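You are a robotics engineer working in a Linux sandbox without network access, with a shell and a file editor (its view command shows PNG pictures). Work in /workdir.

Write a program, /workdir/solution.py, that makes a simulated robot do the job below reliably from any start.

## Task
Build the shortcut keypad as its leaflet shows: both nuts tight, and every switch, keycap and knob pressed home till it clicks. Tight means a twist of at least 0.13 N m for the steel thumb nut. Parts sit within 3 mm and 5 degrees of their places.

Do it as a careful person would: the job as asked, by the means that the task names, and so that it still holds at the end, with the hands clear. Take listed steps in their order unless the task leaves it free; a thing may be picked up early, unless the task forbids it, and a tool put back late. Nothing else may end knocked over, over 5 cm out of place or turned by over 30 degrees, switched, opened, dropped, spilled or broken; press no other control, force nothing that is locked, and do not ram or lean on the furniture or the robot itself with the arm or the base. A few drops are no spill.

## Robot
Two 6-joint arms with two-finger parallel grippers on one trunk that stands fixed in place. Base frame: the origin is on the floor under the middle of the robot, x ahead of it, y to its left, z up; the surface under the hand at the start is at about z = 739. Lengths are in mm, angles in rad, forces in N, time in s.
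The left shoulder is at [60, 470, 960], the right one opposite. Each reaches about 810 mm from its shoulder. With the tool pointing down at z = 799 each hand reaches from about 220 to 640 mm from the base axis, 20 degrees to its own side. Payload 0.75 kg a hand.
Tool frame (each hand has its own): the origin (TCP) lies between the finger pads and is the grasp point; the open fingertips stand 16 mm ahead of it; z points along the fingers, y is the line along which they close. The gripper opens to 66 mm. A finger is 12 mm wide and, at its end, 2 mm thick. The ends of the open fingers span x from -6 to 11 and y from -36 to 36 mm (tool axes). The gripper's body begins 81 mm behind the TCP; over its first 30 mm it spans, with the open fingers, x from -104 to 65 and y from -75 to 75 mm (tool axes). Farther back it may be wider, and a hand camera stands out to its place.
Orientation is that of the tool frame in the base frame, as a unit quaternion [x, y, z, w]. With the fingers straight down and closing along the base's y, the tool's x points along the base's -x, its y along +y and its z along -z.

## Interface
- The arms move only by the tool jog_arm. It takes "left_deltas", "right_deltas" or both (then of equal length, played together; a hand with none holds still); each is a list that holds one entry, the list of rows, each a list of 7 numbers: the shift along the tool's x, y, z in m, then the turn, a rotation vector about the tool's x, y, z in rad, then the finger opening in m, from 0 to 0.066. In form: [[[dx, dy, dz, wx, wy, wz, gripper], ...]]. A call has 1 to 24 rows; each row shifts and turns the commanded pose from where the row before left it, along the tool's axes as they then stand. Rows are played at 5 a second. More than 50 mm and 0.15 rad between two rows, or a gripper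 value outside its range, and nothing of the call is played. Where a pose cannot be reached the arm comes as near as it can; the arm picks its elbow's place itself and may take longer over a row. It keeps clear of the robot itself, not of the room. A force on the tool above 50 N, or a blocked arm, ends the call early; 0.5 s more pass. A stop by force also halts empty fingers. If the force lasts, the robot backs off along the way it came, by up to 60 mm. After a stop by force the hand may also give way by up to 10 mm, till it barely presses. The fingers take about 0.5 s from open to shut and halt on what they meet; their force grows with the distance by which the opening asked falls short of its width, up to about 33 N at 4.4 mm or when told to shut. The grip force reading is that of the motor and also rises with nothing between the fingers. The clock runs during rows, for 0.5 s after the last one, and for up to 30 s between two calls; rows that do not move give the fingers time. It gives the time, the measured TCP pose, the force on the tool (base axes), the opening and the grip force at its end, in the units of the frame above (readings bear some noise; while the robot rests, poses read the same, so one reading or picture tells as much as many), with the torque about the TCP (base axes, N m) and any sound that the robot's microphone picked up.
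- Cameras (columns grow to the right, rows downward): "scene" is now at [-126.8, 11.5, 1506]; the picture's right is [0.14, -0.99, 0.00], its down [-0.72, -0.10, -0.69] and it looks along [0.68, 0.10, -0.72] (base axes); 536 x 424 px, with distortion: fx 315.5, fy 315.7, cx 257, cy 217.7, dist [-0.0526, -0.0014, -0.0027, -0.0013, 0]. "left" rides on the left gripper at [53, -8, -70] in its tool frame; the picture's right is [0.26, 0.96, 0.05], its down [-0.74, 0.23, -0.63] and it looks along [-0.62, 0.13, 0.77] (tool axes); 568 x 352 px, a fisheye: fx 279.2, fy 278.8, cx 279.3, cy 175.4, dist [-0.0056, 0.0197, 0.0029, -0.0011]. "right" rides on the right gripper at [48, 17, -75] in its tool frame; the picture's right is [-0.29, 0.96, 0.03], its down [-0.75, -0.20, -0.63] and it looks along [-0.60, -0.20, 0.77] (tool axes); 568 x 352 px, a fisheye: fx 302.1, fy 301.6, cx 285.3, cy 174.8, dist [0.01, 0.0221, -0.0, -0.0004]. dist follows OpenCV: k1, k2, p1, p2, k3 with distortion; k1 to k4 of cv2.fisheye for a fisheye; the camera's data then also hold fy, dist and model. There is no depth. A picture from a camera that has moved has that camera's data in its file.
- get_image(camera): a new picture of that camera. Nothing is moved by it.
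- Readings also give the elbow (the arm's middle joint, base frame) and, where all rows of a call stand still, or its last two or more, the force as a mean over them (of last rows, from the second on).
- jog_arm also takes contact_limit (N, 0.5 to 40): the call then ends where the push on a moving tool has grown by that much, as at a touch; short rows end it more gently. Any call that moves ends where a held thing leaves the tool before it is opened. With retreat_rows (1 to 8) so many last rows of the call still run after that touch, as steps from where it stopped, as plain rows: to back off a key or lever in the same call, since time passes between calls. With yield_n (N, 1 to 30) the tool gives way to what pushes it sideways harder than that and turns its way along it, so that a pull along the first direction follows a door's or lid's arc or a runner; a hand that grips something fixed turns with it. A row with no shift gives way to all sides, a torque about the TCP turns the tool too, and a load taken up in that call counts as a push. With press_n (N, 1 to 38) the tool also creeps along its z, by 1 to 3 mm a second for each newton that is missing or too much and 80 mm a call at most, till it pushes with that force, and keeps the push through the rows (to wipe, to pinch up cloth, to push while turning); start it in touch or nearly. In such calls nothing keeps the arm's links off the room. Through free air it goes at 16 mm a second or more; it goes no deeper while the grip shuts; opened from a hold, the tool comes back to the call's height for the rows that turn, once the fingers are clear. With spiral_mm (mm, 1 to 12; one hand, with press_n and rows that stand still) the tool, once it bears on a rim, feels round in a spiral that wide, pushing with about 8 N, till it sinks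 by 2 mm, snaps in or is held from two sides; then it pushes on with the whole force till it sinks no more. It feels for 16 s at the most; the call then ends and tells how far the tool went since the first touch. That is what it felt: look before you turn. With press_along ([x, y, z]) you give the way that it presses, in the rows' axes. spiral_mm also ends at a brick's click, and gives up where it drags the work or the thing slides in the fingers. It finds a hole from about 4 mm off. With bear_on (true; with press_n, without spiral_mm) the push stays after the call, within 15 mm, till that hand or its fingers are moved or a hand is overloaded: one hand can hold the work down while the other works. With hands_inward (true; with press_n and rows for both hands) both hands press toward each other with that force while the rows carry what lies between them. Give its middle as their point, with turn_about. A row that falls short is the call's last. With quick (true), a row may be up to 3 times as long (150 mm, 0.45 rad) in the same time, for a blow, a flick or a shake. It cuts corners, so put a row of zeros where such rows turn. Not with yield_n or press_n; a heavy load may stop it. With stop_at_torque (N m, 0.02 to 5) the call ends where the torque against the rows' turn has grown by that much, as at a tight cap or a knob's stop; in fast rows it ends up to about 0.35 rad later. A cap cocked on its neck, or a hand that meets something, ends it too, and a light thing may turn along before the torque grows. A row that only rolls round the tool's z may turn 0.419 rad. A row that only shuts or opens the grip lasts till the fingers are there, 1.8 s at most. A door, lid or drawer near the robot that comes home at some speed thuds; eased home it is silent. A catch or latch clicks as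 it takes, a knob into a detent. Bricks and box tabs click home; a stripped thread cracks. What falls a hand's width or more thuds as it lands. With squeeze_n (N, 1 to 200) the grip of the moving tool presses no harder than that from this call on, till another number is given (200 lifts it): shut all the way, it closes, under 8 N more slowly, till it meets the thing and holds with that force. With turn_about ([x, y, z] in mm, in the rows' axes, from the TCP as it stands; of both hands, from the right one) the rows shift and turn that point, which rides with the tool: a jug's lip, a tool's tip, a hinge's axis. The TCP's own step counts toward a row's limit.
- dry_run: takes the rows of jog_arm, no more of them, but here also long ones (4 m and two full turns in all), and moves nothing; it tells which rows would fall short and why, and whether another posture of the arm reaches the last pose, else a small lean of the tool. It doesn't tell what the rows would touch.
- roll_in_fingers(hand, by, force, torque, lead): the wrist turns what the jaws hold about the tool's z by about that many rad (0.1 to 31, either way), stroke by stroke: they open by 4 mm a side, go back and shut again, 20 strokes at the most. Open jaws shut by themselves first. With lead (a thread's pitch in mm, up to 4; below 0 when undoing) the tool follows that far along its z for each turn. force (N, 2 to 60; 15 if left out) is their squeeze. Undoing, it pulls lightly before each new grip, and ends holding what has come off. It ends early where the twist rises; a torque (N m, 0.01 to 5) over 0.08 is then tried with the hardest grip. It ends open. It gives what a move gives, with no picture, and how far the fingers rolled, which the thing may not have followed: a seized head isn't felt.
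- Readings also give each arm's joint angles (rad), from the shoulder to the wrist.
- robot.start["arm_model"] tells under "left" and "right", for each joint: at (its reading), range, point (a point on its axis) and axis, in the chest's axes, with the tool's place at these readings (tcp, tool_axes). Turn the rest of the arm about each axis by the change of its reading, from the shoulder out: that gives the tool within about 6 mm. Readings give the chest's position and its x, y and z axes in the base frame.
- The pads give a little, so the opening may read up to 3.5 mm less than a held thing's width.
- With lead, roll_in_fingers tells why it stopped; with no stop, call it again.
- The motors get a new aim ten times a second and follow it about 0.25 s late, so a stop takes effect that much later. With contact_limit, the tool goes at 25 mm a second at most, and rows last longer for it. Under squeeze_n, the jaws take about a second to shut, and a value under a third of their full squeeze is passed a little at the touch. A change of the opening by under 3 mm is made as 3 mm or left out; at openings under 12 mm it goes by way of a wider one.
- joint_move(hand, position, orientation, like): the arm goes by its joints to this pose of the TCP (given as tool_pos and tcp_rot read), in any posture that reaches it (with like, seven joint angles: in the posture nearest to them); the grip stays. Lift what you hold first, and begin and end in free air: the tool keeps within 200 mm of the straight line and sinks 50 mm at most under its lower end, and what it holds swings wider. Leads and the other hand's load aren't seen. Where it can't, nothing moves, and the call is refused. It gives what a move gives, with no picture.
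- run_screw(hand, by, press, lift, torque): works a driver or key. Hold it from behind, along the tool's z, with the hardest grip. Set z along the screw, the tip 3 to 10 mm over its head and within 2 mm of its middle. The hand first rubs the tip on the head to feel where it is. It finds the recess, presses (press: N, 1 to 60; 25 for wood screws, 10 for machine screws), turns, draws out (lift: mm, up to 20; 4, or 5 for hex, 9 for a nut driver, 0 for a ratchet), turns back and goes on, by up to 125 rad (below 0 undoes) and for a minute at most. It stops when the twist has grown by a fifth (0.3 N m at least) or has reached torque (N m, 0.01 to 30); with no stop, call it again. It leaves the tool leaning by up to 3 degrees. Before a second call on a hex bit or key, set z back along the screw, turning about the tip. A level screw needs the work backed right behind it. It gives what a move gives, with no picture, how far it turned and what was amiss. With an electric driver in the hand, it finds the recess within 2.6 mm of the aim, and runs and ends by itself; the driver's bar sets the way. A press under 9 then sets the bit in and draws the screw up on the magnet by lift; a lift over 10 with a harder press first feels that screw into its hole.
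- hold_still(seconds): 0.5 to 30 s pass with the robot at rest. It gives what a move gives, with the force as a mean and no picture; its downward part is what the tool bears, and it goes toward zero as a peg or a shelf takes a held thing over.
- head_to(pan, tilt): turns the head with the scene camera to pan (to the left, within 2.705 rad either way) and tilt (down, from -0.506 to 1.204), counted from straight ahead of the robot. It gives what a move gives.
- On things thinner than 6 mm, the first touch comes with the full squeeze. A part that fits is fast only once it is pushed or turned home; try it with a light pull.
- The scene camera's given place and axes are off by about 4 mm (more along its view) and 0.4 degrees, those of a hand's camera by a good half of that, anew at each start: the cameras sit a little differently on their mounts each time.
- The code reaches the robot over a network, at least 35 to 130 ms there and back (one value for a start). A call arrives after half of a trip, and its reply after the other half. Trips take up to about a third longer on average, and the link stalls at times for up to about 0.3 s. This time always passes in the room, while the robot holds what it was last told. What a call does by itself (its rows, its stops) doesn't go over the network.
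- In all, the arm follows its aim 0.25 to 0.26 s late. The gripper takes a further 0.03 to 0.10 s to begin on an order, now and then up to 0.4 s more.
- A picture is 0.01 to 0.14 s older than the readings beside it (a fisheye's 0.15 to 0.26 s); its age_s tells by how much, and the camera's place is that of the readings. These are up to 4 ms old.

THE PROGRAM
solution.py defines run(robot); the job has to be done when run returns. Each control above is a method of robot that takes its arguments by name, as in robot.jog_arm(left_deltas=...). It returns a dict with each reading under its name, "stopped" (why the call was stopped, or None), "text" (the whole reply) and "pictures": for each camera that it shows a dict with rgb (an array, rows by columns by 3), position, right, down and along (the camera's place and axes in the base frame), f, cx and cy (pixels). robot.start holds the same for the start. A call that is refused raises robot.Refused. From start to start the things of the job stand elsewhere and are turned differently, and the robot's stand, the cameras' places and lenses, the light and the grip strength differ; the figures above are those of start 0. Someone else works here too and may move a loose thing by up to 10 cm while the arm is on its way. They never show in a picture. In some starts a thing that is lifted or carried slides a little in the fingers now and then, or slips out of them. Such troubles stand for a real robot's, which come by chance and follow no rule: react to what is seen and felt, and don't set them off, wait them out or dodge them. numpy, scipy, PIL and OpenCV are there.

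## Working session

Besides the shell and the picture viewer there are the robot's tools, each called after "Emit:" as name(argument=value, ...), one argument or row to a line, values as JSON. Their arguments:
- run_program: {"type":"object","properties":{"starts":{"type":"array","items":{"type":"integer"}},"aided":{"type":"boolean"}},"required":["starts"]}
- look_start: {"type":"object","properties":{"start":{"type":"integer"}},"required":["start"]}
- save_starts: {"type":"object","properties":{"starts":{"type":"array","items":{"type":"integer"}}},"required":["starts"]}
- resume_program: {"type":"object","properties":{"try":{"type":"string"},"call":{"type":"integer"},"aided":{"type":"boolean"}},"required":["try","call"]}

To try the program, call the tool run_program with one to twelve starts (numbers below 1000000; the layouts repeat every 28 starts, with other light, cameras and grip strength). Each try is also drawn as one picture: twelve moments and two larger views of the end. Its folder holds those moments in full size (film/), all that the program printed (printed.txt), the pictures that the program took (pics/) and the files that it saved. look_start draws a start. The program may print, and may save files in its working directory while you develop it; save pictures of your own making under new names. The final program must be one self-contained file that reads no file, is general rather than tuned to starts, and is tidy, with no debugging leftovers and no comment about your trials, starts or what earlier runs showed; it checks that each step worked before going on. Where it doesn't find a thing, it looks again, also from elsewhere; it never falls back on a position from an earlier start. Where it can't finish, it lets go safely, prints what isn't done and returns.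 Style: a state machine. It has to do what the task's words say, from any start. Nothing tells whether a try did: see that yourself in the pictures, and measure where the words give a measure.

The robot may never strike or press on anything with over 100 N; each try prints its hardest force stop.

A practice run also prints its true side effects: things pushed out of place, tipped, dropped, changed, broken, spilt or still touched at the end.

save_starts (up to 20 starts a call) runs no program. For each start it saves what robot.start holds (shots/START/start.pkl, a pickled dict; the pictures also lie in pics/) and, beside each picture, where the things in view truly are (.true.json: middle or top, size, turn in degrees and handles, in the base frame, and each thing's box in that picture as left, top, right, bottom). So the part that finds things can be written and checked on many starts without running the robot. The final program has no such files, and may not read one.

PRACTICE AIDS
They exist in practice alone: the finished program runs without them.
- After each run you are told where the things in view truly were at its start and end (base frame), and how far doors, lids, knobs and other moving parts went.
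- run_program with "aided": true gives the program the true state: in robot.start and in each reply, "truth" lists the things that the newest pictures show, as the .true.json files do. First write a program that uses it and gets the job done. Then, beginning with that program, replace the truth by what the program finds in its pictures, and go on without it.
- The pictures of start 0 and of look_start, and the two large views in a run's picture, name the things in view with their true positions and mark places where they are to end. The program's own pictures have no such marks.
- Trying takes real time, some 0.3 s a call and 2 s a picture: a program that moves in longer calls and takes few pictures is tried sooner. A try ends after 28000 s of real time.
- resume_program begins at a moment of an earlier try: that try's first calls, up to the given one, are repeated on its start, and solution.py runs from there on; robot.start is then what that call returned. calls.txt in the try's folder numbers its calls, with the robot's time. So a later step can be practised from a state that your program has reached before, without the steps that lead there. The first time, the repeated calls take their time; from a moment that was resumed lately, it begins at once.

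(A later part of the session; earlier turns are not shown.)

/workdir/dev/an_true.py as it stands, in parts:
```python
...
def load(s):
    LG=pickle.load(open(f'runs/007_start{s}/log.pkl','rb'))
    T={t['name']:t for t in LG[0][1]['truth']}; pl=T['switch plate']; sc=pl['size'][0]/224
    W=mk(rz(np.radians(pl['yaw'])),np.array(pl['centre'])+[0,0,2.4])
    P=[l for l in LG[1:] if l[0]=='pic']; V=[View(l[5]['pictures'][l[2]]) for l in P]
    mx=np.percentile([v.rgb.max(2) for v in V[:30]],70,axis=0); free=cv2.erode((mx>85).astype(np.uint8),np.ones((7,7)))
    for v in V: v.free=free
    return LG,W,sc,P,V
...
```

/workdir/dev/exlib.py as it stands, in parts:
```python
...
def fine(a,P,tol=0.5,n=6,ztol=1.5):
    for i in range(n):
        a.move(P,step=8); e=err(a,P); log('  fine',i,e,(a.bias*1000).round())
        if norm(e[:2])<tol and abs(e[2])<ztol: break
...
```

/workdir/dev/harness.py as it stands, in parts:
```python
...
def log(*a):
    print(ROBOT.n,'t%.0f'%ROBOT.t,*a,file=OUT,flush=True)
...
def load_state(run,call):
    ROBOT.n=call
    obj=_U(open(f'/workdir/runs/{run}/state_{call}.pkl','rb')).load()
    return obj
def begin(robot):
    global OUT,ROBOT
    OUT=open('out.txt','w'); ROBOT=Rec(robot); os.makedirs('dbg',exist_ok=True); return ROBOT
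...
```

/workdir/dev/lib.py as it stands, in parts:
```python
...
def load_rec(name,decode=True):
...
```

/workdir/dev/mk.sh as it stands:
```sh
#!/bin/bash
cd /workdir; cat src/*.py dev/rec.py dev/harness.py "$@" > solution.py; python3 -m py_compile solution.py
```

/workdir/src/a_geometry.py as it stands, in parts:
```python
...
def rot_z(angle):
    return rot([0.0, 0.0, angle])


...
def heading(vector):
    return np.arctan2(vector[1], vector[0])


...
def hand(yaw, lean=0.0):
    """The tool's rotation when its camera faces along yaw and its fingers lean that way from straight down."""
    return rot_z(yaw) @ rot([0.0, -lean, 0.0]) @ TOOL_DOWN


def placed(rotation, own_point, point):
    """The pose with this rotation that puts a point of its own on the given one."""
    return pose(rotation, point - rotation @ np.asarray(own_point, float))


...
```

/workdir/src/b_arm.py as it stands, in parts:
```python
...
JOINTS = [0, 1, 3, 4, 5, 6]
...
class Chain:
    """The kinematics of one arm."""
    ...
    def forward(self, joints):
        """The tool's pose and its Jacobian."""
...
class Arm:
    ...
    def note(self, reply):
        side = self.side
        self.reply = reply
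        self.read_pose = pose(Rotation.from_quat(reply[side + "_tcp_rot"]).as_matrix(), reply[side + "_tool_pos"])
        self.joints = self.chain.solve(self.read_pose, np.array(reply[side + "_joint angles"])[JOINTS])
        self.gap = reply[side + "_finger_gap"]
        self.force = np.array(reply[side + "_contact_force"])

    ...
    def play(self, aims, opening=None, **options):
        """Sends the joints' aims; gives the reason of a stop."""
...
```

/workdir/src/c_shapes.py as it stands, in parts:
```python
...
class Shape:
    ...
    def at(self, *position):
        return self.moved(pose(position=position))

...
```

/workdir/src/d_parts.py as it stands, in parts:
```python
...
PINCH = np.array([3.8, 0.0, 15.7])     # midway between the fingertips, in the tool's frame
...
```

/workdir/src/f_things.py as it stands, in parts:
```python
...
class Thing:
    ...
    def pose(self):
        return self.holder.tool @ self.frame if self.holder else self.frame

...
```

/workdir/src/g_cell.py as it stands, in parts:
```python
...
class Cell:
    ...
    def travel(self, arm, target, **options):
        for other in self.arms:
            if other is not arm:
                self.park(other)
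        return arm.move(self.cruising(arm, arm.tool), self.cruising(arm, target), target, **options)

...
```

```bash
cd /workdir && python3 - <<'E'
import pickle,numpy as np
D=pickle.load(open('runs/017_start23/D.pkl','rb'))
m=D[0][1]
for t,a,q in D: print('%-10s'%t,' '.join('%5.1f'%x for x in (q-m)*1e3))
E
head -3 runs/017_start23/out.txt
```

```text
tiny        -1.3  16.6  -5.1  -3.5   9.8   0.1
tiny        -1.4  16.5  -6.0  -3.5  10.7   0.0
tiny        -1.4  16.5  -6.0  -3.5  10.7   0.0
tiny        -1.4  16.5  -6.0  -3.5  10.7   0.0
tiny        -1.4  16.5  -6.0  -3.5  10.7   0.0
tiny        -1.4  16.5  -6.0  -3.5  10.7   0.0
tiny        -1.4  16.5  -6.0  -3.5  10.7   0.0
tiny        -1.4  16.5  -6.0  -3.5  10.7   0.0
tiny        -1.4  16.5  -6.0  -3.5  10.7   0.0
tiny        -1.4  16.5  -6.0  -3.5  10.7   0.0
still       -1.4  16.5  -6.0  -3.5  10.7   0.0
still       -1.4  16.5  -6.0  -3.5  10.7   0.0
still       -1.4  16.5  -6.0  -3.5  10.7   0.0
still       -1.4  16.5  -6.0  -3.5  10.7   0.0
tinylong    -1.3  16.9  -6.6  -3.6  11.0   0.2
tinylong    -1.3  16.9  -6.6  -3.6  11.0   0.2
tinylong    -1.3  16.9  -6.6  -3.6  11.0   0.2
tinylong    -1.3  16.9  -6.6  -3.6  11.0   0.2
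tinylong    -1.3  16.9  -6.6  -3.6  11.0   0.2
ramp4 2     -1.3  16.9  -6.6  -3.6  11.0   0.2
ramp4 4     -1.4  17.0  -7.3  -3.6  11.5   0.1
ramp4 6     -1.4  17.0  -7.3  -3.6  11.5   0.1
ramp4 8     -1.3  18.1  -7.6  -3.6  10.8   0.2
ramp4 10    -1.3  16.1  -3.8  -3.5   9.0  -0.0
ramp4 12    -1.3  16.1  -3.8  -3.5   9.0  -0.0
ramp4 8     -1.3  16.1  -3.8  -3.5   9.0  -0.0
ramp4 4     -1.4  15.8  -4.6  -3.7  12.9   2.2
ramp4 2     -0.9  16.1  -6.0  -4.8   6.8   0.7
ramp4 0     -0.9  16.1  -6.0  -4.8   6.8   0.7
ramp4 -2    -0.9  16.1  -6.0  -4.8   6.8   0.7
ramp4 -4    -1.6  14.7  -4.5  -3.1   5.4  -0.5
ramp4 0     -1.4  14.9  -5.2  -3.2   5.9  -0.3
ramp3 2     -1.4  14.9  -5.2  -3.2   5.9  -0.3
ramp3 4     -1.3  17.1  -9.5  -3.2   8.0  -0.0
ramp3 6     -1.8  15.7  -7.1  -0.1   4.3   0.2
ramp3 8     -1.8  15.7  -7.1  -0.1   4.3   0.2
ramp3 10    -1.8  15.7  -5.6   1.6   1.4  -0.5
ramp3 12    -0.5  15.9  -6.8   7.1   8.1   1.3
ramp3 8     -0.7  16.7  -8.0   4.3   5.6   1.9
ramp3 4     -0.9  16.4  -7.4   4.3   5.3   1.7
ramp3 2     -0.7  16.7  -8.0   4.3   5.6   1.9
ramp3 0     -0.7  16.7  -8.0   4.3   5.6   1.9
ramp3 -2    -1.1  15.9  -2.6   0.4  -3.2  -3.7
ramp3 -4    -1.1  15.2  -1.4   0.2  -0.9  -3.6
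ramp3 0     -1.1  15.2  -1.4   0.2  -0.9  -3.6
ramp0 2      0.2  16.4  -3.8  -1.5   1.6  -1.6
ramp0 4      0.9  16.3  -3.7  -1.6   1.5  -0.8
ramp0 6      4.7  16.7  -4.9  -0.6   6.4   2.9
ramp0 8      6.1  16.4  -5.9  -2.3   8.9   3.0
ramp0 10     7.7  16.1  -5.4  -2.3   8.6   2.6
ramp0 12    10.0  16.5  -6.9  -2.5   9.6   3.0
ramp0 8     10.2  16.5  -6.9  -2.5   9.6   3.2
ramp0 4      7.6  16.1  -6.4  -2.3   9.7   0.5
ramp0 2      5.3  16.3  -6.3  -2.1   9.7  -1.8
ramp0 0      2.5  17.2  -7.3  -1.6   1.4  -1.1
ramp0 -2     0.9  15.6  -4.1  -2.9  -1.6  -0.4
ramp0 -4    -0.4  16.6  -5.9  -1.5   0.6  -0.2
ramp0 0     -0.3  15.7  -4.0  -1.4  -0.4  -0.1
ramp2 2     -0.3  15.8  -3.9  -1.4  -0.6  -0.1
ramp2 4     -0.3  15.8  -3.9  -1.4  -0.6  -0.1
ramp2 6     -0.4  16.9  -4.2  -1.4  -1.3  -0.3
ramp2 8     -0.0  17.1  -4.8  -1.6   1.9   0.3
ramp2 10    -0.2  17.3  -0.8  -0.2   2.0  -0.5
ramp2 12    -0.2  16.8   0.5  -0.1   1.2  -0.6
ramp2 8     -0.2  16.8   0.5  -0.1   1.2  -0.6
ramp2 4     -0.2  17.4  -1.4  -0.8  11.0   2.1
ramp2 2     -0.3  16.3  -0.6  -0.6   8.5  -0.1
ramp2 0     -0.3  16.3  -0.6  -0.6   8.5  -0.1
ramp2 -2    -0.8  16.9  -6.3  -0.5  10.5   1.6
ramp2 -4    -0.6  15.9  -4.5  -0.4   6.9   1.5
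ramp2 0     -0.0  16.5  -5.1  -1.6   2.7   0.3
28 t56   fine 0 [-1.13  1.53 -3.62  0.36  0.48 -0.28] [  0. -21.   2.   5.  -6.   2.]
29 t57   fine 1 [ 2.14 -1.65  3.43 -0.6  -0.42  0.18] [  2. -17.   3.   3.  -2.   1.]
30 t58 tiny aim-q [  1.27 -16.64   5.14   3.52  -9.77  -0.06] dq [ 0.3  -0.61 -1.92 -0.5   8.21  0.91] [-7.6  8.2 -2.1] [-0.15, -0.1, 0.0]
```

```bash
cd /workdir && cat > tmp/t.py <<'E'
exec(open('/workdir/dev/off.py').read())
rec=load_rec('017_start23',False); D=pickle.load(open('runs/017_start23/D.pkl','rb'))
st=load_rec('016_start23',False)[0][2]
ch=Chain(st['arm_model']['left'],np.round(st['chest position']))
J=[r for n,kw,r in rec if n=='jog_arm'][-len(D):]; K=[kw for n,kw,r in rec if n=='jog_arm'][-len(D):]
q0=np.array(J[0]['left_joint angles'])[JOINTS]; P0=ch.forward(D[0][1])[0]
R=rot_z(heading(P0[:3,3]-ch.shoulder)); print(q0); t0=0
for (t,a,q),r,kw in list(zip(D,J,K))[13:]:
    C=ch.forward(a)[0]; M=pose(Rotation.from_quat(r['left_tcp_rot']).as_matrix(),r['left_tool_pos'])
    Jm=ch.forward(q)[1]; tau=Jm.T@np.r_[np.array(r['left_contact_force'])/1000,r['left_torque']]
    print('%-9s'%t,'%.1f'%(r['t']-t0),' '.join('%3.0f'%x for x in (np.array(r['left_joint angles'])[JOINTS]-q0)*1e3),'|',' '.join('%4.1f'%x for x in R.T@(C[:3,3]-P0[:3,3])),'|',' '.join('%4.1f'%x for x in R.T@(M[:3,3]-P0[:3,3])),'|',' '.join('%5.2f'%x for x in tau)); t0=r['t']
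E
python3 tmp/t.py
```

```text
[0.77 0.92 0.96 0.08 1.19 0.72]
still     67.7   0   0  -2   0   0   0 | -0.0  0.0 -0.0 | -2.9  1.3 -8.0 |  0.20  2.09  3.55  0.02  2.26  0.01
tinylong  2.2   0   0  -2   0   0   0 | -0.0  0.0 -0.0 | -2.9  1.2 -8.0 | -0.13  2.53  3.70 -0.09  2.17  0.01
tinylong  2.1   0   0  -2   0   0   0 | -0.0  0.0 -0.0 | -2.9  1.2 -8.0 | -0.52  2.41  3.62 -0.25  2.16 -0.01
tinylong  2.2   0   0  -2   0   0   0 | -0.0  0.0 -0.0 | -2.9  1.2 -8.0 | -0.11  2.60  3.74 -0.13  2.18 -0.01
tinylong  2.2   0   0  -2   0   0   0 | -0.0  0.0 -0.0 | -2.9  1.2 -8.0 |  0.40  2.88  3.91  0.01  2.20 -0.04
tinylong  2.2   0   0  -2   0   0   0 | -0.0  0.0 -0.0 | -2.9  1.2 -8.0 | -0.06  2.91  3.90 -0.10  2.21  0.02
ramp4 2   0.7   0   0  -2   0   0   0 | -0.4 -0.0 -0.0 | -2.9  1.2 -8.0 |  0.14  2.55  3.71  0.03  2.19  0.03
ramp4 4   0.8   0   0  -2   0   2   0 | -0.8 -0.0 -0.1 | -2.8  1.3 -7.9 | -0.05  0.67  0.88  0.01  0.51 -0.01
ramp4 6   0.8   0   0  -2   0   2   0 | -1.2 -0.1 -0.1 | -2.8  1.3 -7.9 | -0.45  0.97  0.96 -0.12  0.40 -0.02
ramp4 8   0.8   0   2  -2   0   0   1 | -1.6 -0.1 -0.1 | -2.7  1.2 -8.4 | -0.44 -1.75 -3.84 -0.00 -2.68 -0.02
ramp4 10  0.7   0   0  -2   0   0   0 | -2.0 -0.1 -0.2 | -3.1  1.2 -8.4 | -0.13  0.77  0.40  0.01 -0.11  0.03
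ramp4 12  0.8   0   0  -2   0   0   0 | -2.4 -0.1 -0.2 | -3.1  1.2 -8.4 |  0.02  0.57  0.16  0.01 -0.23  0.01
ramp4 8   0.8   0   0  -2   0   0   0 | -1.6 -0.1 -0.1 | -3.1  1.2 -8.4 | -0.20  0.82  0.38 -0.06 -0.13 -0.01
ramp4 4   0.7   0   0  -2   0   4   1 | -0.8 -0.0 -0.1 | -3.6  1.3 -8.0 | -0.51  2.47  3.48 -0.26  2.01 -0.02
ramp4 2   0.8   0   0  -4   0  -1   1 | -0.4 -0.0 -0.0 | -2.1  1.3 -7.7 | -0.21 -0.86 -1.69 -0.07 -1.09 -0.03
ramp4 0   0.8   0   0  -4   0  -1   1 |  0.0  0.0  0.0 | -2.1  1.3 -7.7 | -0.41  0.78  1.02 -0.20  0.57 -0.01
ramp4 -2  0.8   0   0  -4   0  -1   1 |  0.4  0.0  0.0 | -2.1  1.3 -7.7 |  0.13  1.33  1.27 -0.02  0.56 -0.03
ramp4 -4  0.8   0   0  -4   0  -1   1 |  0.8  0.0  0.1 | -2.0  1.4 -7.3 | -0.05  2.28  3.78 -0.15  2.37 -0.02
ramp4 0   0.7   0   0  -4   0   0   1 |  0.0  0.0  0.0 | -1.9  1.3 -7.2 |  0.25  1.29  1.21  0.00  0.52 -0.03
ramp3 2   0.8   0   0  -4   0   0   1 |  0.0 -0.4  0.0 | -1.9  1.3 -7.2 | -0.09  1.08  1.14 -0.07  0.53  0.03
ramp3 4   0.8   0   0  -6   0  -1   1 |  0.0 -0.7  0.1 | -1.4  1.3 -7.2 |  0.11 -0.78 -2.19  0.09 -1.59 -0.01
ramp3 6   0.8   0   0  -6   4  -3   1 |  0.1 -1.1  0.1 | -1.1  1.0 -7.0 | -0.08 -0.03 -1.14 -0.06 -0.97 -0.00
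ramp3 8   0.7   0   0  -6   4  -3   1 |  0.1 -1.5  0.1 | -1.1  1.0 -7.0 | -0.17 -0.16 -0.72 -0.08 -0.55  0.02
ramp3 10  0.8   0   2  -6   4  -5   1 |  0.1 -1.8  0.2 | -1.0  0.7 -7.4 | -0.63 -1.31 -2.95 -0.20 -2.06 -0.03
ramp3 12  0.8   0   0  -4  11  -1   0 |  0.1 -2.2  0.2 | -2.0 -1.2 -7.2 |  0.33  1.10  1.07 -0.01  0.39  0.01
ramp3 8   0.8   0   2  -4   7  -3   1 |  0.1 -1.5  0.1 | -1.3 -0.4 -7.3 | -0.33 -1.20 -2.66  0.02 -1.84  0.01
ramp3 4   0.7   0   0  -4   7  -5   1 |  0.0 -0.7  0.1 | -1.3 -0.4 -7.3 | -0.17  0.17 -0.18 -0.01 -0.23 -0.00
ramp3 2   0.8   0   2  -4   7  -3   1 |  0.0 -0.4  0.0 | -1.3 -0.4 -7.3 | -0.43 -1.22 -2.85  0.01 -2.01  0.02
ramp3 0   0.8   0   2  -4   7  -3   1 |  0.0  0.0  0.0 | -1.3 -0.4 -7.3 | -0.54 -1.35 -2.79 -0.00 -1.90  0.05
ramp3 -2  0.9   0   2  -2   2 -10  -2 | -0.0  0.4 -0.0 | -1.0  0.6 -8.4 | -0.43 -1.44 -2.99  0.07 -2.05  0.03
ramp3 -4  0.8   0   0   0   2  -7  -2 | -0.0  0.7 -0.1 | -1.7  0.5 -8.4 | -0.01  0.96  0.99 -0.01  0.36 -0.02
ramp3 0   0.7   0   0   0   2  -7  -2 |  0.0  0.0  0.0 | -1.7  0.5 -8.4 |  0.00  0.94  0.53  0.05  0.01 -0.00
ramp0 2   0.8   2   0  -2   2  -7   0 | -0.0 -1.2  0.0 | -1.7  0.1 -8.4 | -0.25  0.82  0.11 -0.05 -0.31 -0.01
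ramp0 4   0.8   2   0  -2   2  -7   1 | -0.0 -2.3  0.0 | -1.7 -0.3 -8.4 | -0.26  0.19 -0.34 -0.02 -0.46 -0.00
ramp0 6   0.8   7   0   0   2  -3   1 | -0.0 -3.5  0.0 | -2.4 -2.7 -8.3 | -0.30  1.62  2.12 -0.09  1.13  0.04
ramp0 8   0.7   7   0  -2   2  -1   1 | -0.0 -4.6  0.0 | -2.6 -3.2 -7.9 |  0.09  2.58  3.77 -0.03  2.23  0.05
ramp0 10  0.8   9   0  -2   2   0   1 | -0.0 -5.8  0.0 | -2.6 -4.1 -7.9 | -0.85  2.73  3.67 -0.35  2.05  0.01
ramp0 12  0.8  11   0  -2   2   0   1 | -0.0 -6.9  0.0 | -2.5 -5.4 -7.7 | -0.48  2.04  2.97 -0.22  1.74 -0.00
ramp0 8   0.7  11   0  -4   2   0   1 | -0.0 -4.6  0.0 | -2.5 -5.5 -7.7 |  0.16  1.08  1.55  0.07  0.91  0.03
ramp0 4   0.8   9   0  -2   2   0   0 | -0.0 -2.3  0.0 | -2.6 -4.1 -7.6 |  0.10  1.88  2.99  0.00  1.84  0.02
ramp0 2   0.9   7   0  -2   2   0  -2 | -0.0 -1.2  0.0 | -2.6 -2.8 -7.7 |  0.06  2.45  3.42 -0.06  1.98  0.02
ramp0 0   0.8   4   2  -4   2  -8  -2 |  0.0  0.0  0.0 | -0.8 -1.2 -7.8 | -0.06 -1.75 -3.61  0.09 -2.47 -0.03
ramp0 -2  0.8   2   2  -4   2  -8  -2 | -0.0  1.2  0.0 | -0.9 -0.0 -7.8 |  0.23 -1.70 -3.60  0.17 -2.48 -0.02
ramp0 -4  0.8   0   0  -2   0  -8   0 | -0.0  2.3  0.0 | -0.9  0.5 -7.9 | -0.41  0.24 -0.66 -0.07 -0.86 -0.01
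ramp0 0   0.7   0   2  -2   0  -7   0 |  0.0  0.0  0.0 | -1.1  0.4 -7.9 | -0.08 -0.82 -2.44  0.13 -1.93  0.04
ramp2 2   0.8   0   2  -4   0  -7   0 | -0.6 -0.0 -0.6 | -1.1  0.4 -8.0 | -0.13 -1.49 -3.26  0.08 -2.27 -0.01
ramp2 4   0.8   0   2  -2   0  -7   0 | -1.1 -0.0 -1.2 | -1.1  0.4 -8.0 | -0.27 -1.71 -3.44  0.06 -2.34  0.00
ramp2 6   0.8   2   2  -2   0  -8   0 | -1.7 -0.0 -1.8 | -1.1  0.5 -8.5 | -0.42 -2.28 -3.60  0.06 -2.21  0.01
ramp2 8   0.8   0   2   0   2  -7   0 | -2.3 -0.1 -2.4 | -1.6  0.3 -8.5 | -0.27 -0.45 -1.85 -0.10 -1.62  0.02
ramp2 10  0.7   0   2   1   2  -7   0 | -2.9 -0.1 -3.0 | -2.8  0.0 -9.8 | -0.11 -1.54 -3.19  0.01 -2.21  0.00
ramp2 12  0.8   2   2   3   2  -7   0 | -3.4 -0.1 -3.7 | -2.9  0.0 -9.9 | -0.59 -1.56 -3.22 -0.04 -2.19  0.01
ramp2 8   0.8   2   2   3   2  -7   0 | -2.3 -0.1 -2.4 | -2.9  0.0 -9.9 | -0.26 -1.61 -3.04  0.06 -2.07  0.01
ramp2 4   0.8   0   0   5   2   0   0 | -1.1 -0.0 -1.2 | -4.4  0.1 -9.8 |  0.06  2.47  3.48 -0.08  1.99 -0.01
ramp2 2   0.7   0   0   1   2   0   0 | -0.6 -0.0 -0.6 | -4.0  0.1 -9.4 | -0.50  0.63  0.72 -0.20  0.46  0.00
ramp2 0   0.8   0   0   3   2   0   0 |  0.0  0.0  0.0 | -4.0  0.1 -9.4 | -0.07  1.72  2.35 -0.14  1.46 -0.02
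ramp2 -2  0.8   0   0   0   2   0   0 |  0.6  0.0  0.6 | -2.8  0.4 -8.1 | -0.33  2.26  3.53 -0.25  2.16 -0.02
ramp2 -4  0.7   0   0  -2   2  -1   0 |  1.1  0.0  1.2 | -2.5  0.3 -8.0 |  0.46  1.18  1.43  0.11  0.89 -0.00
ramp2 0   0.8   0   0  -2   2  -5   0 |  0.0  0.0  0.0 | -1.6  0.3 -8.1 | -0.73 -0.03 -0.85 -0.21 -0.69  0.02
```

```bash
cd /workdir && cat > tmp/t.py <<'E'
exec(open('/workdir/dev/off.py').read())
rec=load_rec('017_start23',False); D=pickle.load(open('runs/017_start23/D.pkl','rb'))
st=load_rec('016_start23',False)[0][2]
ch=Chain(st['arm_model']['left'],np.round(st['chest position']))
J=[r for n,kw,r in rec if n=='jog_arm'][-len(D):]; K=[kw for n,kw,r in rec if n=='jog_arm'][-len(D):]
q0=np.array(J[0]['left_joint angles'])[JOINTS]; P0=ch.forward(D[0][1])[0]
R=rot_z(heading(P0[:3,3]-ch.shoulder))
A=[];Q=[];F=[]
for (t,a,q),r,kw in list(zip(D,J,K))[18:]:
    A.append((a-D[0][1])*1e3); Q.append((np.array(r['left_joint angles'])[JOINTS]-q0)*1e3); F.append(np.r_[R.T@r['left_contact_force'],R.T@r['left_torque']])
    print('%-9s'%t,' '.join('%3.0f'%x for x in Q[-1]),'|',' '.join('%5.1f'%x for x in F[-1][:3]),'|',' '.join('%5.2f'%x for x in F[-1][3:]))
print(J[-1]['text']); print(K[20],K[21])
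E
python3 tmp/t.py
```

```text
tinylong    0   0  -2   0   0   0 | -11.8   0.0  -2.2 | -0.04 -0.17  0.03
ramp4 2     0   0  -2   0   0   0 | -11.9  -0.3  -1.6 | -0.10 -0.20  0.04
ramp4 4     0   0  -2   0   2   0 |  -2.5   0.1  -0.5 | -0.06 -0.01 -0.01
ramp4 6     0   0  -2   0   2   0 |  -2.4   0.8  -1.2 | -0.08 -0.09 -0.02
ramp4 8     0   2  -2   0   0   1 |  14.5   0.9  -0.5 | -0.05  0.20 -0.04
ramp4 10    0   0  -2   0   0   0 |  -0.6   0.1  -1.6 | -0.04 -0.24  0.05
ramp4 12    0   0  -2   0   0   0 |   0.2  -0.1  -1.4 | -0.00 -0.21  0.02
ramp4 8     0   0  -2   0   0   0 |  -0.2   0.4  -1.7 | -0.03 -0.19  0.00
ramp4 4     0   0  -2   0   4   1 | -11.0   0.9  -1.7 | -0.03 -0.19 -0.01
ramp4 2     0   0  -4   0  -1   1 |   6.3   0.5   0.1 |  0.03  0.16 -0.04
ramp4 0     0   0  -4   0  -1   1 |  -3.1   0.7  -0.6 |  0.02 -0.04 -0.01
ramp4 -2    0   0  -4   0  -1   1 |  -2.8  -0.2  -1.6 |  0.00 -0.03 -0.03
ramp4 -4    0   0  -4   0  -1   1 | -12.9   0.1  -0.9 | -0.00 -0.21 -0.01
ramp4 0     0   0  -4   0   0   1 |  -2.6  -0.4  -1.6 |  0.01 -0.03 -0.03
ramp3 2     0   0  -4   0   0   1 |  -2.8   0.1  -1.2 |  0.01 -0.04  0.03
ramp3 4     0   0  -6   0  -1   1 |   9.1  -0.1  -0.7 | -0.00  0.20 -0.02
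ramp3 6     0   0  -6   4  -3   1 |   5.7   0.2  -1.2 |  0.06  0.15 -0.01
ramp3 8     0   0  -6   4  -3   1 |   3.3   0.3  -0.4 |  0.07  0.11  0.02
ramp3 10    0   2  -6   4  -5   1 |  11.3   1.2  -0.4 |  0.07  0.19 -0.04
ramp3 12    0   0  -4  11  -1   0 |  -2.8  -0.6  -1.5 |  0.09 -0.20  0.03
ramp3 8     0   2  -4   7  -3   1 |  10.2   0.6  -0.3 | -0.05  0.18 -0.01
ramp3 4     0   0  -4   7  -5   1 |   1.4   0.3  -0.6 | -0.04  0.04 -0.01
ramp3 2     0   2  -4   7  -3   1 |  11.0   0.7  -0.5 | -0.05  0.18  0.00
ramp3 0     0   2  -4   7  -3   1 |  10.5   0.9  -0.1 | -0.05  0.19  0.03
ramp3 -2    0   2  -2   2 -10  -2 |  11.0   0.7  -0.2 | -0.10  0.14  0.01
ramp3 -4    0   0   0   2  -7  -2 |  -2.9   0.0  -1.3 | -0.04 -0.24 -0.01
ramp3 0     0   0   0   2  -7  -2 |  -0.4  -0.0  -1.7 | -0.08 -0.11  0.00
ramp0 2     2   0  -2   2  -7   0 |   1.4   0.4  -1.9 | -0.06 -0.06 -0.01
ramp0 4     2   0  -2   2  -7   1 |   1.8   0.5  -1.0 | -0.06 -0.11  0.00
ramp0 6     7   0   0   2  -3   1 |  -6.5   0.5  -1.4 | -0.05 -0.18  0.05
ramp0 8     7   0  -2   2  -1   1 | -12.0  -0.2  -1.6 | -0.04 -0.18  0.06
ramp0 10    9   0  -2   2   0   1 | -11.2   1.5  -2.1 | -0.05 -0.19  0.02
ramp0 12   11   0  -2   2   0   1 |  -9.6   0.9  -1.3 | -0.03 -0.18  0.01
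ramp0 8    11   0  -4   2   0   1 |  -4.9  -0.3  -0.7 | -0.06 -0.07  0.03
ramp0 4     9   0  -2   2   0   0 | -10.0  -0.2  -0.9 | -0.06 -0.18  0.03
ramp0 2     7   0  -2   2   0  -2 | -10.7  -0.1  -1.7 | -0.03 -0.17  0.03
ramp0 0     4   2  -4   2  -8  -2 |  13.4   0.1  -0.2 | -0.02  0.18 -0.04
ramp0 -2    2   2  -4   2  -8  -2 |  13.4  -0.3  -0.3 | -0.00  0.18 -0.03
ramp0 -4    0   0  -2   0  -8   0 |   3.2   0.7  -1.7 | -0.04 -0.26  0.01
ramp0 0     0   2  -2   0  -7   0 |   9.5   0.1  -1.2 | -0.06 -0.05  0.04
ramp2 2     0   2  -4   0  -7   0 |  12.2   0.3  -0.4 | -0.03  0.16 -0.02
ramp2 4     0   2  -2   0  -7   0 |  12.6   0.5  -0.1 | -0.04  0.16 -0.01
ramp2 6     2   2  -2   0  -8   0 |  12.0   0.8   1.1 | -0.08  0.20 -0.01
ramp2 8     0   2   0   2  -7   0 |   7.3   0.4  -1.5 |  0.09 -0.18  0.04
ramp2 10    0   2   1   2  -7   0 |  11.6   0.2  -0.3 |  0.06  0.09  0.00
ramp2 12    2   2   3   2  -7   0 |  11.9   1.0  -0.2 | -0.05  0.18 -0.01
ramp2 8     2   2   3   2  -7   0 |  10.6   0.5   0.0 | -0.04  0.04  0.00
ramp2 4     0   0   5   2   0   0 | -11.0  -0.1  -1.7 | -0.02 -0.21  0.00
ramp2 2     0   0   1   2   0   0 |  -1.5   0.9  -0.4 |  0.01  0.17 -0.01
ramp2 0     0   0   3   2   0   0 |  -6.7   0.2  -1.0 |  0.02  0.12 -0.03
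ramp2 -2    0   0   0   2   0   0 | -11.7   0.6  -1.1 |  0.02 -0.17 -0.01
ramp2 -4    0   0  -2   2  -1   0 |  -3.5  -0.8  -0.8 | -0.03  0.17 -0.02
ramp2 0     0   0  -2   2  -5   0 |   4.4   1.3  -0.8 | -0.00  0.20  0.00
t: 119.1
left_tool_pos: [461.5, 55.7, 806.2]
left_tcp_rot: [0.011, 0.998, -0.056, 0.003]
left_contact_force: [4.0, -2.3, -0.8]
left_torque: [0.14, 0.14, 0.0]
left_finger_gap: 66.1
left_gripper_force: 0.1
left_joint angles: [0.773, 0.916, 0.0, 0.96, 0.084, 1.185, 0.723]
left_elbow: [256.0, 278.1, 1095.1]
right_tool_pos: [306.9, -476.8, 902.6]
right_tcp_rot: [-0.048, 0.998, -0.034, 0.011]
right_contact_force: [7.3, 0.7, -1.0]
right_torque: [0.01, -0.23, -0.05]
right_finger_gap: 66.1
right_gripper_force: 0.2
right_joint angles: [0.026, -0.227, 0.0, 2.374, -0.08, 0.97, -0.024]
right_elbow: [51.0, -469.9, 1266.0]
left joints allow a turn about the tool's z of: [3.665, -2.269]
chest position: [-0.2, -0.1, 959.9]
chest axes: [[1.0, 0.0, 0.0], [0.0, 1.0, 0.0], [0.0, 0.0, 1.0]]
head pan, tilt: [-0.14, 1.031]
{'left_deltas': [[[0.0003, 0.0003, -0.0, -0.0013, 0.0015, -0.0, 0.066]]]} {'left_deltas': [[[0.0003, 0.0002, -0.0, -0.0013, 0.0015, -0.0, 0.066]]]}
```

```bash
cd /workdir && cat dev/ex2.py dev/ex3.py dev/ex4.py dev/ex5.py | cut -c1-220; ls runs; cat runs/016_start23/calls.txt | head -3; ls runs/016_start23
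```

```text
def run(robot):
    L=Arm(robot,'left'); R=Arm(robot,'right')
    K=Kin(robot.start['arm_model']['left'],np.array([0,0,960.]))
    LOG.append(('start',robot.start))
    R.go([300,-400,1000])
    L.go([350,100,880],DOWN)
    q0=K.ik(L.cp,L.cR,jq(L.last,'left'))
    seq=list(np.arange(0,0.04,0.002))+list(np.arange(0.04,-0.02,-0.002))+list(np.arange(-0.02,0.02,0.002))
    for d in seq:
        p,Rr=K.fk(q0+d*np.array([1,-1,1,1,1,1])); L.go(p,Rr,tag='ramp')
    rng=np.random.default_rng(0)
    for i in range(30):
        p,Rr=K.fk(q0+rng.uniform(-0.06,0.06,6)); L.go(p,Rr,tag='rand',n=[1,2,4][i%3]); L.go(tag='rest',n=2)
    dump()
def look(A,target,dist,elev,az,tag):
    # put the camera at given distance/elevation/azimuth from target
    cam=A.r.start['pictures'][A.side]; p0=np.array(A.r.start[A.side+'_tool_pos']); R0=Rot.from_quat(A.r.start[A.side+'_tcp_rot']).as_matrix()
    ct=R0.T@(cam['position']-p0)
    tilt=np.radians(elev-58)
    R=rz(np.radians(az))@ry(tilt)@DOWN
    d=rz(np.radians(az))@np.array([np.cos(np.radians(elev)),0,-np.sin(np.radians(elev))])
    p=np.array(target)-d*dist-R@ct
    A.go(A.cp+[0,0,25]); A.go(p+[0,0,25],R); A.go(p,R,step=10,still=2); A.pic(tag)
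def run(robot):
    L=Arm(robot,'left'); R=Arm(robot,'right')
    LOG.append(('start',robot.start))
    R.go([300,-400,1000])
    L.go([400,250,880],DOWN)
    for az in (15,60,105,-75):
        look(L,[437,255,748],130,35,az,'sw') if az in (15,-75) else look(L,[437,255,748],125,60,az,'sw')
    look(L,[437,255,748],125,85,15,'sw')
    look(L,[446,207,744],130,40,-30,'nut')
    look(L,[462,118,744],130,40,-30,'cap')
    look(L,[487,52,746],130,35,-40,'knob')
    look(L,[418,-26,750],135,30,-55,'enc')
    look(L,[565,205,760],130,35,-20,'stud')
    look(L,[565,205,760],125,60,14,'stud')
    look(L,[367,244,762],220,80,15,'plate')
    look(L,[367,244,762],160,80,15,'plate')
    look(L,[367,244,762],160,40,-40,'plate')
    look(L,[401,-58,741],200,50,-40,'pcb')
    look(L,[700,130,830],260,25,-10,'leaf')
    look(L,[720,130,900],260,20,-10,'leaf')
    look(L,[720,230,900],200,20,-10,'leaf')
    dump()
def run(robot):
    L=Arm(robot,'left'); R=Arm(robot,'right')
    LOG.append(('start',robot.start))
    T={t['name']:t for t in robot.start['truth']}
    pl=T['switch plate']; c=np.array(pl['centre'])
    A,B=(L,R) if c[1]>0 else (R,L); sg=1 if A is L else -1
    B.go([300,-sg*400,1000])
    K=Kin(robot.start['arm_model'][A.side],np.array([0,0,960.]))
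    cam=robot.start['pictures'][A.side]; ct=A.R.T@(cam['position']-A.p)
    rng=np.random.default_rng(1)
    n=0
    while n<30:
        az=rng.uniform(-110,110); tilt=rng.uniform(-15,25); dist=rng.uniform(170,260)
        Rr=rz(np.radians(az))@ry(np.radians(tilt))@DOWN
        if n<12: Rr=rz(np.radians(az))@DOWN
        d=-Rr@ct/np.linalg.norm(ct)
        p=c-d*dist-Rr@ct+np.r_[rng.uniform(-40,40,2),0]
        w=p-200*Rr[:,2]-[60,470*sg,960]
        if np.linalg.norm(w)>585 or p[2]<c[2]+60 or p[0]<230: continue
        A.go(p,Rr,still=2); r=A.pic('view'); r.update({k:v for k,v in A.last.items() if k!='pictures'}); n+=1
    Rr=ry(0.2)@DOWN; d=-Rr@ct/np.linalg.norm(ct)
    A.go(c-d*150-Rr@ct,Rr)
    q0=K.ik(A.cp,A.cR,jq(A.last,A.side))
    for j,amp in ((4,0.03),(3,0.03),(0,0.015),(1,-0.06),(2,0.04)):
        e=np.eye(6)[j]
        for a in list(np.linspace(0,1,13))+list(np.linspace(1,0,13))[1:]:
            p,Rr=K.fk(q0+e*a*amp); A.go(p,Rr,still=1); r=A.pic('ramp%d'%j); r.update({k:v for k,v in A.last.items() if k!='pictures'})
    for l in LOG[1:]:
        if l[0]=='pic':
            c=l[5]['pictures'][A.side]; c['png']=cv2.imencode('.png',c.pop('rgb'))[1]
    dump()
def run(robot):
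    L=Arm(robot,'left'); R=Arm(robot,'right')
    K=Kin(robot.start['arm_model']['left'],np.array([0,0,960.]))
    LOG.append(('start',robot.start))
    R.go([300,-400,1000])
    P0=np.array([420,80,830.])
    L.go(P0,DOWN)
    q=K.ik(L.cp,L.cR,jq(L.last,'left'))
    e=np.eye(6)[4]
    for v,n in ((0.02,15),(0.04,8),(0.075,4),(0.15,2)):
        for sg in [1]*14+[-1]*14:
            ps=[]
            for k in range(n):
                q=q+e*sg*v/200; ps.append(K.fk(q))
            path(L,ps,tag='v%g'%v)
    dump()
002_start0
004_start0
005_start0
005_start1
005_start2
005_start3
006_start0
007_start0
007_start1
007_start5
008_start0
009_start0
010_start0
011_start0
012_start0
013_start0
013_start12
013_start20
013_start24
013_start3
013_start5
014_start23
015_start23
016_start23
017_start23
1 3.0 s jog_arm
2 5.8 s jog_arm
3 5.9 s get_image
calls.txt
dbg
film
film.png
out.txt
pics
printed.txt
rec.pkl
solution.py
state_26.pkl
state_37.pkl
state_57.pkl
```

```bash
cd /workdir && cat > dev/ex9.py <<'E'
def run(robot):
    robot=begin(robot); c=load_state('016_start23',26)
    for a in c.arms: a.note(robot.start)
    a=c.arms[0]; k=c.keypad
    def raw(tag,rows,**o):
        try: r=robot.jog_arm(left_deltas=[[[*(np.array(x[:3])/1e3).tolist(),*(np.array(x[3:])/1e3).tolist(),0.066] for x in rows]],**o)
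        except robot.Refused as e: log(tag,e); return
        a.note(r); R=rot_z(heading(P0[:3,3]-a.chain.shoulder))
        log('%-6s'%tag,' '.join('%3.0f'%x for x in (np.array(r['left_joint angles'])[JOINTS]-q0)*1e3),'|',' '.join('%4.1f'%x for x in R.T@(a.read_pose[:3,3]-P0[:3,3])),'|',' '.join('%5.1f'%x for x in R.T@a.force),'|',' '.join('%5.2f'%x for x in R.T@r['left_torque']))
    Z=[0]*6; E=np.eye(6)
    for P in (placed(k.pose[:3,:3]@hand(np.pi/2),PINCH,k.at(-36,16,60)[:3,3]),pose(hand(0),[400,300,830])):
        c.travel(a,P); fine(a,P,0.1,2); a.play([a.joints+a.bias]); P0=a.read_pose; q0=np.array(a.reply['left_joint angles'])[JOINTS]
        for i in range(10): raw('x.1',[E[0]*.1,-E[0]*.1,Z,Z,Z])
        for i in range(5): raw('wy.1',[E[4]*.1,-E[4]*.1,Z,Z,Z])
        for i in range(5): raw('wz3',[E[5]*3,-E[5]*3,Z,Z,Z])
        for i in range(5): raw('x1',[E[0]*1,-E[0]*1,Z,Z,Z])
        for i in range(5): raw('lim',[E[0]*.1,-E[0]*.1,Z,Z,Z],contact_limit=30)
        for i in range(5): raw('quick',[E[0]*.1,-E[0]*.1,Z,Z,Z],quick=True)
E
dev/mk.sh dev/exlib.py dev/ex9.py
```

```text
(no output)
```

Emit:
resume_program(
  try="016_start23",
  call=26,
)

```text
start 23: the program ran to its end; ended at 174 s after 78 calls; force stops 0; side effects: none; picture: runs/018_start23/film.png
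truly, at the start (base frame, mm): keypad base middle [439.0, 34.0, 740.0], turned -96.0 degrees; keypad circuit board middle [286.0, 196.0, 745.0], turned -91.0 degrees; switch plate middle [274.0, -90.0, 738.0], turned 86.0 degrees; steel thumb nut middle [465.0, -176.0, 730.0], turned 103.0 degrees; steel thumb nut middle [337.0, 6.0, 730.0], turned -118.0 degrees; orange key switch middle [344.0, 145.0, 734.0], turned -85.0 degrees; yellow key switch middle [565.0, 349.0, 734.0], turned -6.0 degrees; green key switch middle [507.0, -1.0, 734.0], turned 175.0 degrees; red key switch middle [518.0, 255.0, 734.0], turned -116.0 degrees; blue key switch middle [467.0, 182.0, 734.0], turned -90.0 degrees; white key switch middle [530.0, 328.0, 734.0], turned -31.0 degrees; pink keycap middle [394.0, -108.0, 730.0], turned 105.0 degrees; orange keycap middle [597.0, -216.0, 730.0], turned -142.0 degrees; yellow keycap middle [352.0, -275.0, 730.0], turned 172.0 degrees; green keycap middle [552.0, -283.0, 730.0], turned -28.0 degrees; red keycap middle [373.0, 38.0, 730.0], turned -64.0 degrees
truly, at the end (base frame, mm): keypad base middle [439.0, 34.0, 740.0], turned -96.0 degrees; keypad circuit board middle [286.0, 196.0, 745.0], turned -91.0 degrees; switch plate middle [274.0, -90.0, 738.0], turned 86.0 degrees; steel thumb nut middle [465.0, -176.0, 730.0], turned 103.0 degrees; steel thumb nut middle [337.0, 6.0, 730.0], turned -118.0 degrees; pink key switch middle [520.0, 59.0, 734.0], turned 24.0 degrees; orange key switch middle [344.0, 145.0, 734.0], turned -85.0 degrees; green key switch middle [507.0, -1.0, 734.0], turned 175.0 degrees; blue key switch middle [467.0, 182.0, 734.0], turned -90.0 degrees; pink keycap middle [394.0, -108.0, 730.0], turned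 105.0 degrees; yellow keycap middle [352.0, -275.0, 730.0], turned 172.0 degrees; red keycap middle [373.0, 38.0, 730.0], turned -64.0 degrees; blue keycap middle [232.0, 90.0, 730.0], turned 92.0 degrees; white keycap middle [517.0, 104.0, 730.0], turned 66.0 degrees; black knob middle [364.0, -38.0, 733.0], turned 119.0 degrees; black knob middle [503.0, 172.0, 733.0], turned -58.0 degrees
```

```bash
cd /workdir && cut -d' ' -f3- runs/018_start23/out.txt
```

```text
  fine 0 [ 0.1  -0.32 -0.46 -0.    0.01 -0.05] [ -1. -18.   5.   6.  -4.  -3.]
  fine 1 [ 0.7  -1.2   0.66 -0.24 -0.09 -0.05] [ -0. -19.   8.   4.  -3.  -2.]
x.1      0   0   0  -2   0   0 |  0.0  0.0  0.0 |  -8.4   0.4  -1.7 | -0.04 -0.17  0.02
x.1      0   0   0  -2   0   0 |  0.0  0.0  0.0 |  -7.8   0.3  -0.9 | -0.00 -0.16  0.04
x.1      0   0   0  -2   0   0 |  0.0  0.0  0.0 |  -6.8   0.5  -2.1 | -0.03 -0.17 -0.01
x.1      0   0   0  -2   0   0 |  0.0  0.0  0.0 |  -8.6  -0.1  -2.1 | -0.04 -0.17  0.00
x.1      0   0   0  -2   0   0 |  0.0  0.0  0.0 |  -7.9   0.9  -1.8 | -0.04 -0.20  0.00
x.1      0   0   0  -2   0   0 |  0.0  0.0  0.0 |  -7.9   0.4  -2.2 | -0.03 -0.19  0.00
x.1      0   0   0  -2   0   0 |  0.0  0.0  0.0 |  -6.9   1.1  -1.5 | -0.05 -0.16  0.02
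x.1      0   0   0  -2   0   0 |  0.0  0.0  0.0 |  -8.0  -0.2  -1.7 | -0.04 -0.18  0.01
x.1      0   0   0  -2   0   0 |  0.0  0.0  0.0 |  -6.8  -0.1  -1.5 | -0.08 -0.14 -0.01
x.1      0   0   0  -2   0   0 |  0.0  0.0  0.0 |  -7.8  -0.4  -0.7 | -0.04 -0.16  0.01
wy.1     0   0   0  -2   0   0 |  0.0  0.0  0.0 |  -7.0  -0.0  -1.2 | -0.03 -0.14  0.02
wy.1     0   0   0  -2   0   0 |  0.0  0.0  0.0 |  -7.2   0.5  -1.7 | -0.05 -0.12  0.01
wy.1     0   0   0  -2   2   0 | -0.3 -0.0  0.0 |  -9.1   0.1  -2.1 | -0.05 -0.18 -0.01
wy.1     0  -1  -1  -2   2   0 |  0.1  0.3  0.9 | -11.7   0.2  -1.5 | -0.03 -0.21  0.04
wy.1     0  -1  -1  -2   2   0 |  0.1  0.3  0.9 | -11.5  -0.4  -2.7 | -0.05 -0.23  0.05
wz3      0  -1  -1  -2   2   0 |  0.1  0.3  0.9 | -11.5   0.3  -2.5 | -0.07 -0.19  0.03
wz3      0  -1  -1  -2   2   0 |  0.1  0.3  0.9 | -12.5  -0.1  -2.2 | -0.07 -0.20  0.03
wz3      0   0  -1  -2   2   0 |  0.2  0.2  0.9 |  -7.9   0.7  -1.5 | -0.05 -0.17 -0.02
wz3      0   0  -1  -2   2   0 |  0.2  0.2  0.9 |  -9.2  -0.3  -1.3 | -0.04 -0.18  0.00
wz3      0   0  -1  -2   2   0 |  0.2  0.2  0.9 |  -8.3   0.2  -2.0 | -0.07 -0.19  0.00
x1       0   0  -1  -2   2   0 |  0.2  0.2  0.9 |  -7.8  -0.3  -1.6 | -0.01 -0.04  0.01
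x1       0   0  -1  -2   2   0 |  0.2  0.2  0.9 |  -8.9  -0.1  -0.9 | -0.05 -0.13  0.01
x1       0   0  -1  -2   2   0 |  0.2  0.2  0.9 |  -8.9   0.9  -2.3 | -0.07 -0.17  0.02
x1       0   0  -1  -2   2   0 |  0.2  0.2  0.9 |  -9.3   0.3  -0.7 | -0.01 -0.17  0.02
x1       0   0  -1  -2   2   0 |  0.2  0.2  0.9 |  -8.6  -0.3  -2.1 | -0.06 -0.06 -0.01
lim      0   0  -1  -2   2   0 |  0.2  0.2  1.0 |  -8.6   0.2  -1.9 | -0.05 -0.16  0.02
lim      0   0  -1  -2   2   0 |  0.2  0.2  1.0 |  -7.8   0.6  -1.9 | -0.05 -0.21 -0.01
lim      0   0  -1  -2   2   0 |  0.2  0.2  1.0 |  -9.0  -0.8  -0.8 | -0.08 -0.16  0.03
lim      0   0  -1  -2   2   0 |  0.2  0.2  1.0 |  -8.6  -0.2  -1.9 | -0.07 -0.21  0.00
lim      0   0  -1  -2   2   0 |  0.2  0.2  1.0 |  -8.5   0.0  -2.3 | -0.03 -0.16  0.01
quick    0   0  -1  -2   2   0 |  0.2  0.2  1.0 |  -8.6  -0.2  -1.7 | -0.03 -0.20  0.04
quick    0   0  -1  -2   2   0 |  0.2  0.2  1.0 |  -9.2  -0.3  -1.3 | -0.04 -0.21  0.00
quick    0  -1  -1  -2   2   0 |  0.2  0.2  1.0 |  -8.6  -0.3  -1.2 | -0.05 -0.19 -0.01
quick    0  -1  -1  -2   2   0 |  0.2  0.2  1.0 |  -8.7  -0.6  -1.7 | -0.06 -0.16  0.06
quick    0   0  -1  -2   2   0 |  0.2  0.2  1.0 |  -7.1  -0.3  -1.3 | -0.05 -0.09  0.03
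  fine 0 [-1.89  1.46 -2.17  0.32  0.41  0.5 ] [  0. -10.   4.   2.  -3.  -3.]
  fine 1 [-0.25 -0.63  2.73 -0.5  -0.01  0.05] [ 2. -4.  3. -6. -5.  3.]
x.1      0   0   0   0   0   0 |  0.0  0.0  0.0 |   4.2   0.3  -0.5 | -0.00  0.18 -0.03
x.1      0   0   0   0   0   0 |  0.0  0.0  0.0 |   3.2   0.3  -0.7 | -0.03  0.22 -0.01
x.1      0   0   0   0   0   0 |  0.0  0.0  0.0 |   3.6   0.3  -0.2 |  0.01  0.15 -0.03
x.1      0   0   0   0   0   0 |  0.0  0.0  0.0 |   3.2   0.6  -0.3 | -0.02  0.21 -0.02
x.1      0   0   0   0   0   0 |  0.0  0.0  0.0 |   3.8   0.2  -0.5 | -0.03  0.20 -0.04
x.1      0   0   0   0   0   0 |  0.0  0.0  0.0 |   3.8  -0.7  -1.2 |  0.02  0.22 -0.02
x.1      0   0   0   0   0   0 |  0.0  0.0  0.0 |   4.0  -0.4   0.1 | -0.02  0.19 -0.04
x.1      0   0   0   0  -3   0 |  0.7  0.0  0.0 |   2.7   0.7   0.5 |  0.01  0.17 -0.01
x.1      0   0   0   0  -3   0 |  0.7  0.0  0.0 |   3.2   0.4  -0.2 | -0.03  0.19 -0.02
x.1      0   0   0   0  -3   0 |  0.7  0.0  0.0 |   2.8   0.5  -1.0 | -0.02  0.04 -0.03
wy.1     0   0   0   0  -3   0 |  0.7  0.0  0.0 |   4.8  -0.1   0.0 |  0.01  0.05 -0.04
wy.1     0   0   0   0  -3   0 |  0.7  0.0  0.0 |   3.8   0.3  -0.7 | -0.01  0.11 -0.04
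wy.1     0   0   0   0  -3   0 |  0.7  0.0  0.0 |   3.3  -0.3  -0.7 |  0.02  0.03 -0.01
wy.1     0   0   0   0  -5   0 |  0.7  0.0  0.0 |   3.9   0.9   1.0 | -0.02  0.24 -0.01
wy.1     0   0   0   0  -5   0 |  0.7  0.0  0.0 |   4.3   1.1   0.9 | -0.03  0.20 -0.04
wz3      0   0   0   0  -5   0 |  0.7  0.0  0.0 |   3.8   0.7   0.3 | -0.02  0.18 -0.03
wz3      0   0   0   0  -5   0 |  0.7  0.0  0.0 |   4.6   0.3   0.6 | -0.00  0.18 -0.07
wz3      0   0   0   0  -5   0 |  0.7  0.0  0.0 |   3.5  -0.3   0.0 |  0.04  0.18 -0.03
wz3      0   0   0   0  -5   0 |  0.7  0.0  0.0 |   4.6   0.4   0.2 |  0.03  0.21 -0.04
wz3      0   0   0   0  -3   0 |  0.7  0.0  0.0 |   2.7   0.4  -0.5 |  0.02  0.01 -0.04
x1       0   0   0   0  -3   0 |  0.7  0.0  0.0 |   3.4   0.4  -1.1 | -0.00  0.04 -0.01
x1       0   0   0   0  -5   0 |  0.7  0.0  0.0 |   3.9   1.0   0.2 | -0.00  0.18 -0.05
x1       0   0   0   0  -5   0 |  0.7  0.0  0.0 |   3.7   0.9   0.4 |  0.00  0.19 -0.02
x1       0   0   0   0  -5   0 |  0.7  0.0  0.0 |   3.2   0.5   0.5 |  0.02  0.19 -0.06
x1       0   0   0   0  -5   0 |  0.9  0.0 -0.1 |   3.3   0.7   0.1 |  0.00  0.10 -0.05
lim      0   0   0   0  -5   0 |  0.9  0.0 -0.1 |   3.5  -0.2  -0.7 | -0.02  0.09 -0.05
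lim      0   0   0   0  -5   0 |  0.8 -0.0 -0.1 |   3.1  -0.6  -0.6 |  0.02  0.11 -0.03
lim      0   0   0   0  -5   0 |  0.8 -0.0  0.0 |   2.4   1.1  -2.0 |  0.00 -0.07  0.01
lim      0   0   0   0  -5   0 |  0.8 -0.0  0.0 |   2.8  -0.6  -0.5 | -0.00 -0.06 -0.03
lim      0   0   0   0  -5   0 |  0.8 -0.0  0.0 |   3.1   2.1  -1.2 |  0.03 -0.05 -0.05
quick    0   0   0   0  -5   0 |  0.8 -0.0  0.0 |   2.1   0.4  -1.0 |  0.01 -0.07 -0.02
quick    0   0   0   0  -5   0 |  0.8 -0.0  0.0 |   2.5  -0.3  -1.7 |  0.01 -0.08 -0.02
quick    0   0   0   0  -5   0 |  0.8 -0.0  0.0 |   2.2   0.3  -1.1 |  0.02 -0.07  0.02
quick    0   0   0   0  -5   0 |  0.8 -0.0  0.0 |   3.4  -0.3  -0.8 |  0.01 -0.06  0.01
quick    0   0   0   0  -5   0 |  0.8 -0.0  0.0 |   3.6   0.4  -1.1 |  0.00 -0.07 -0.01
```

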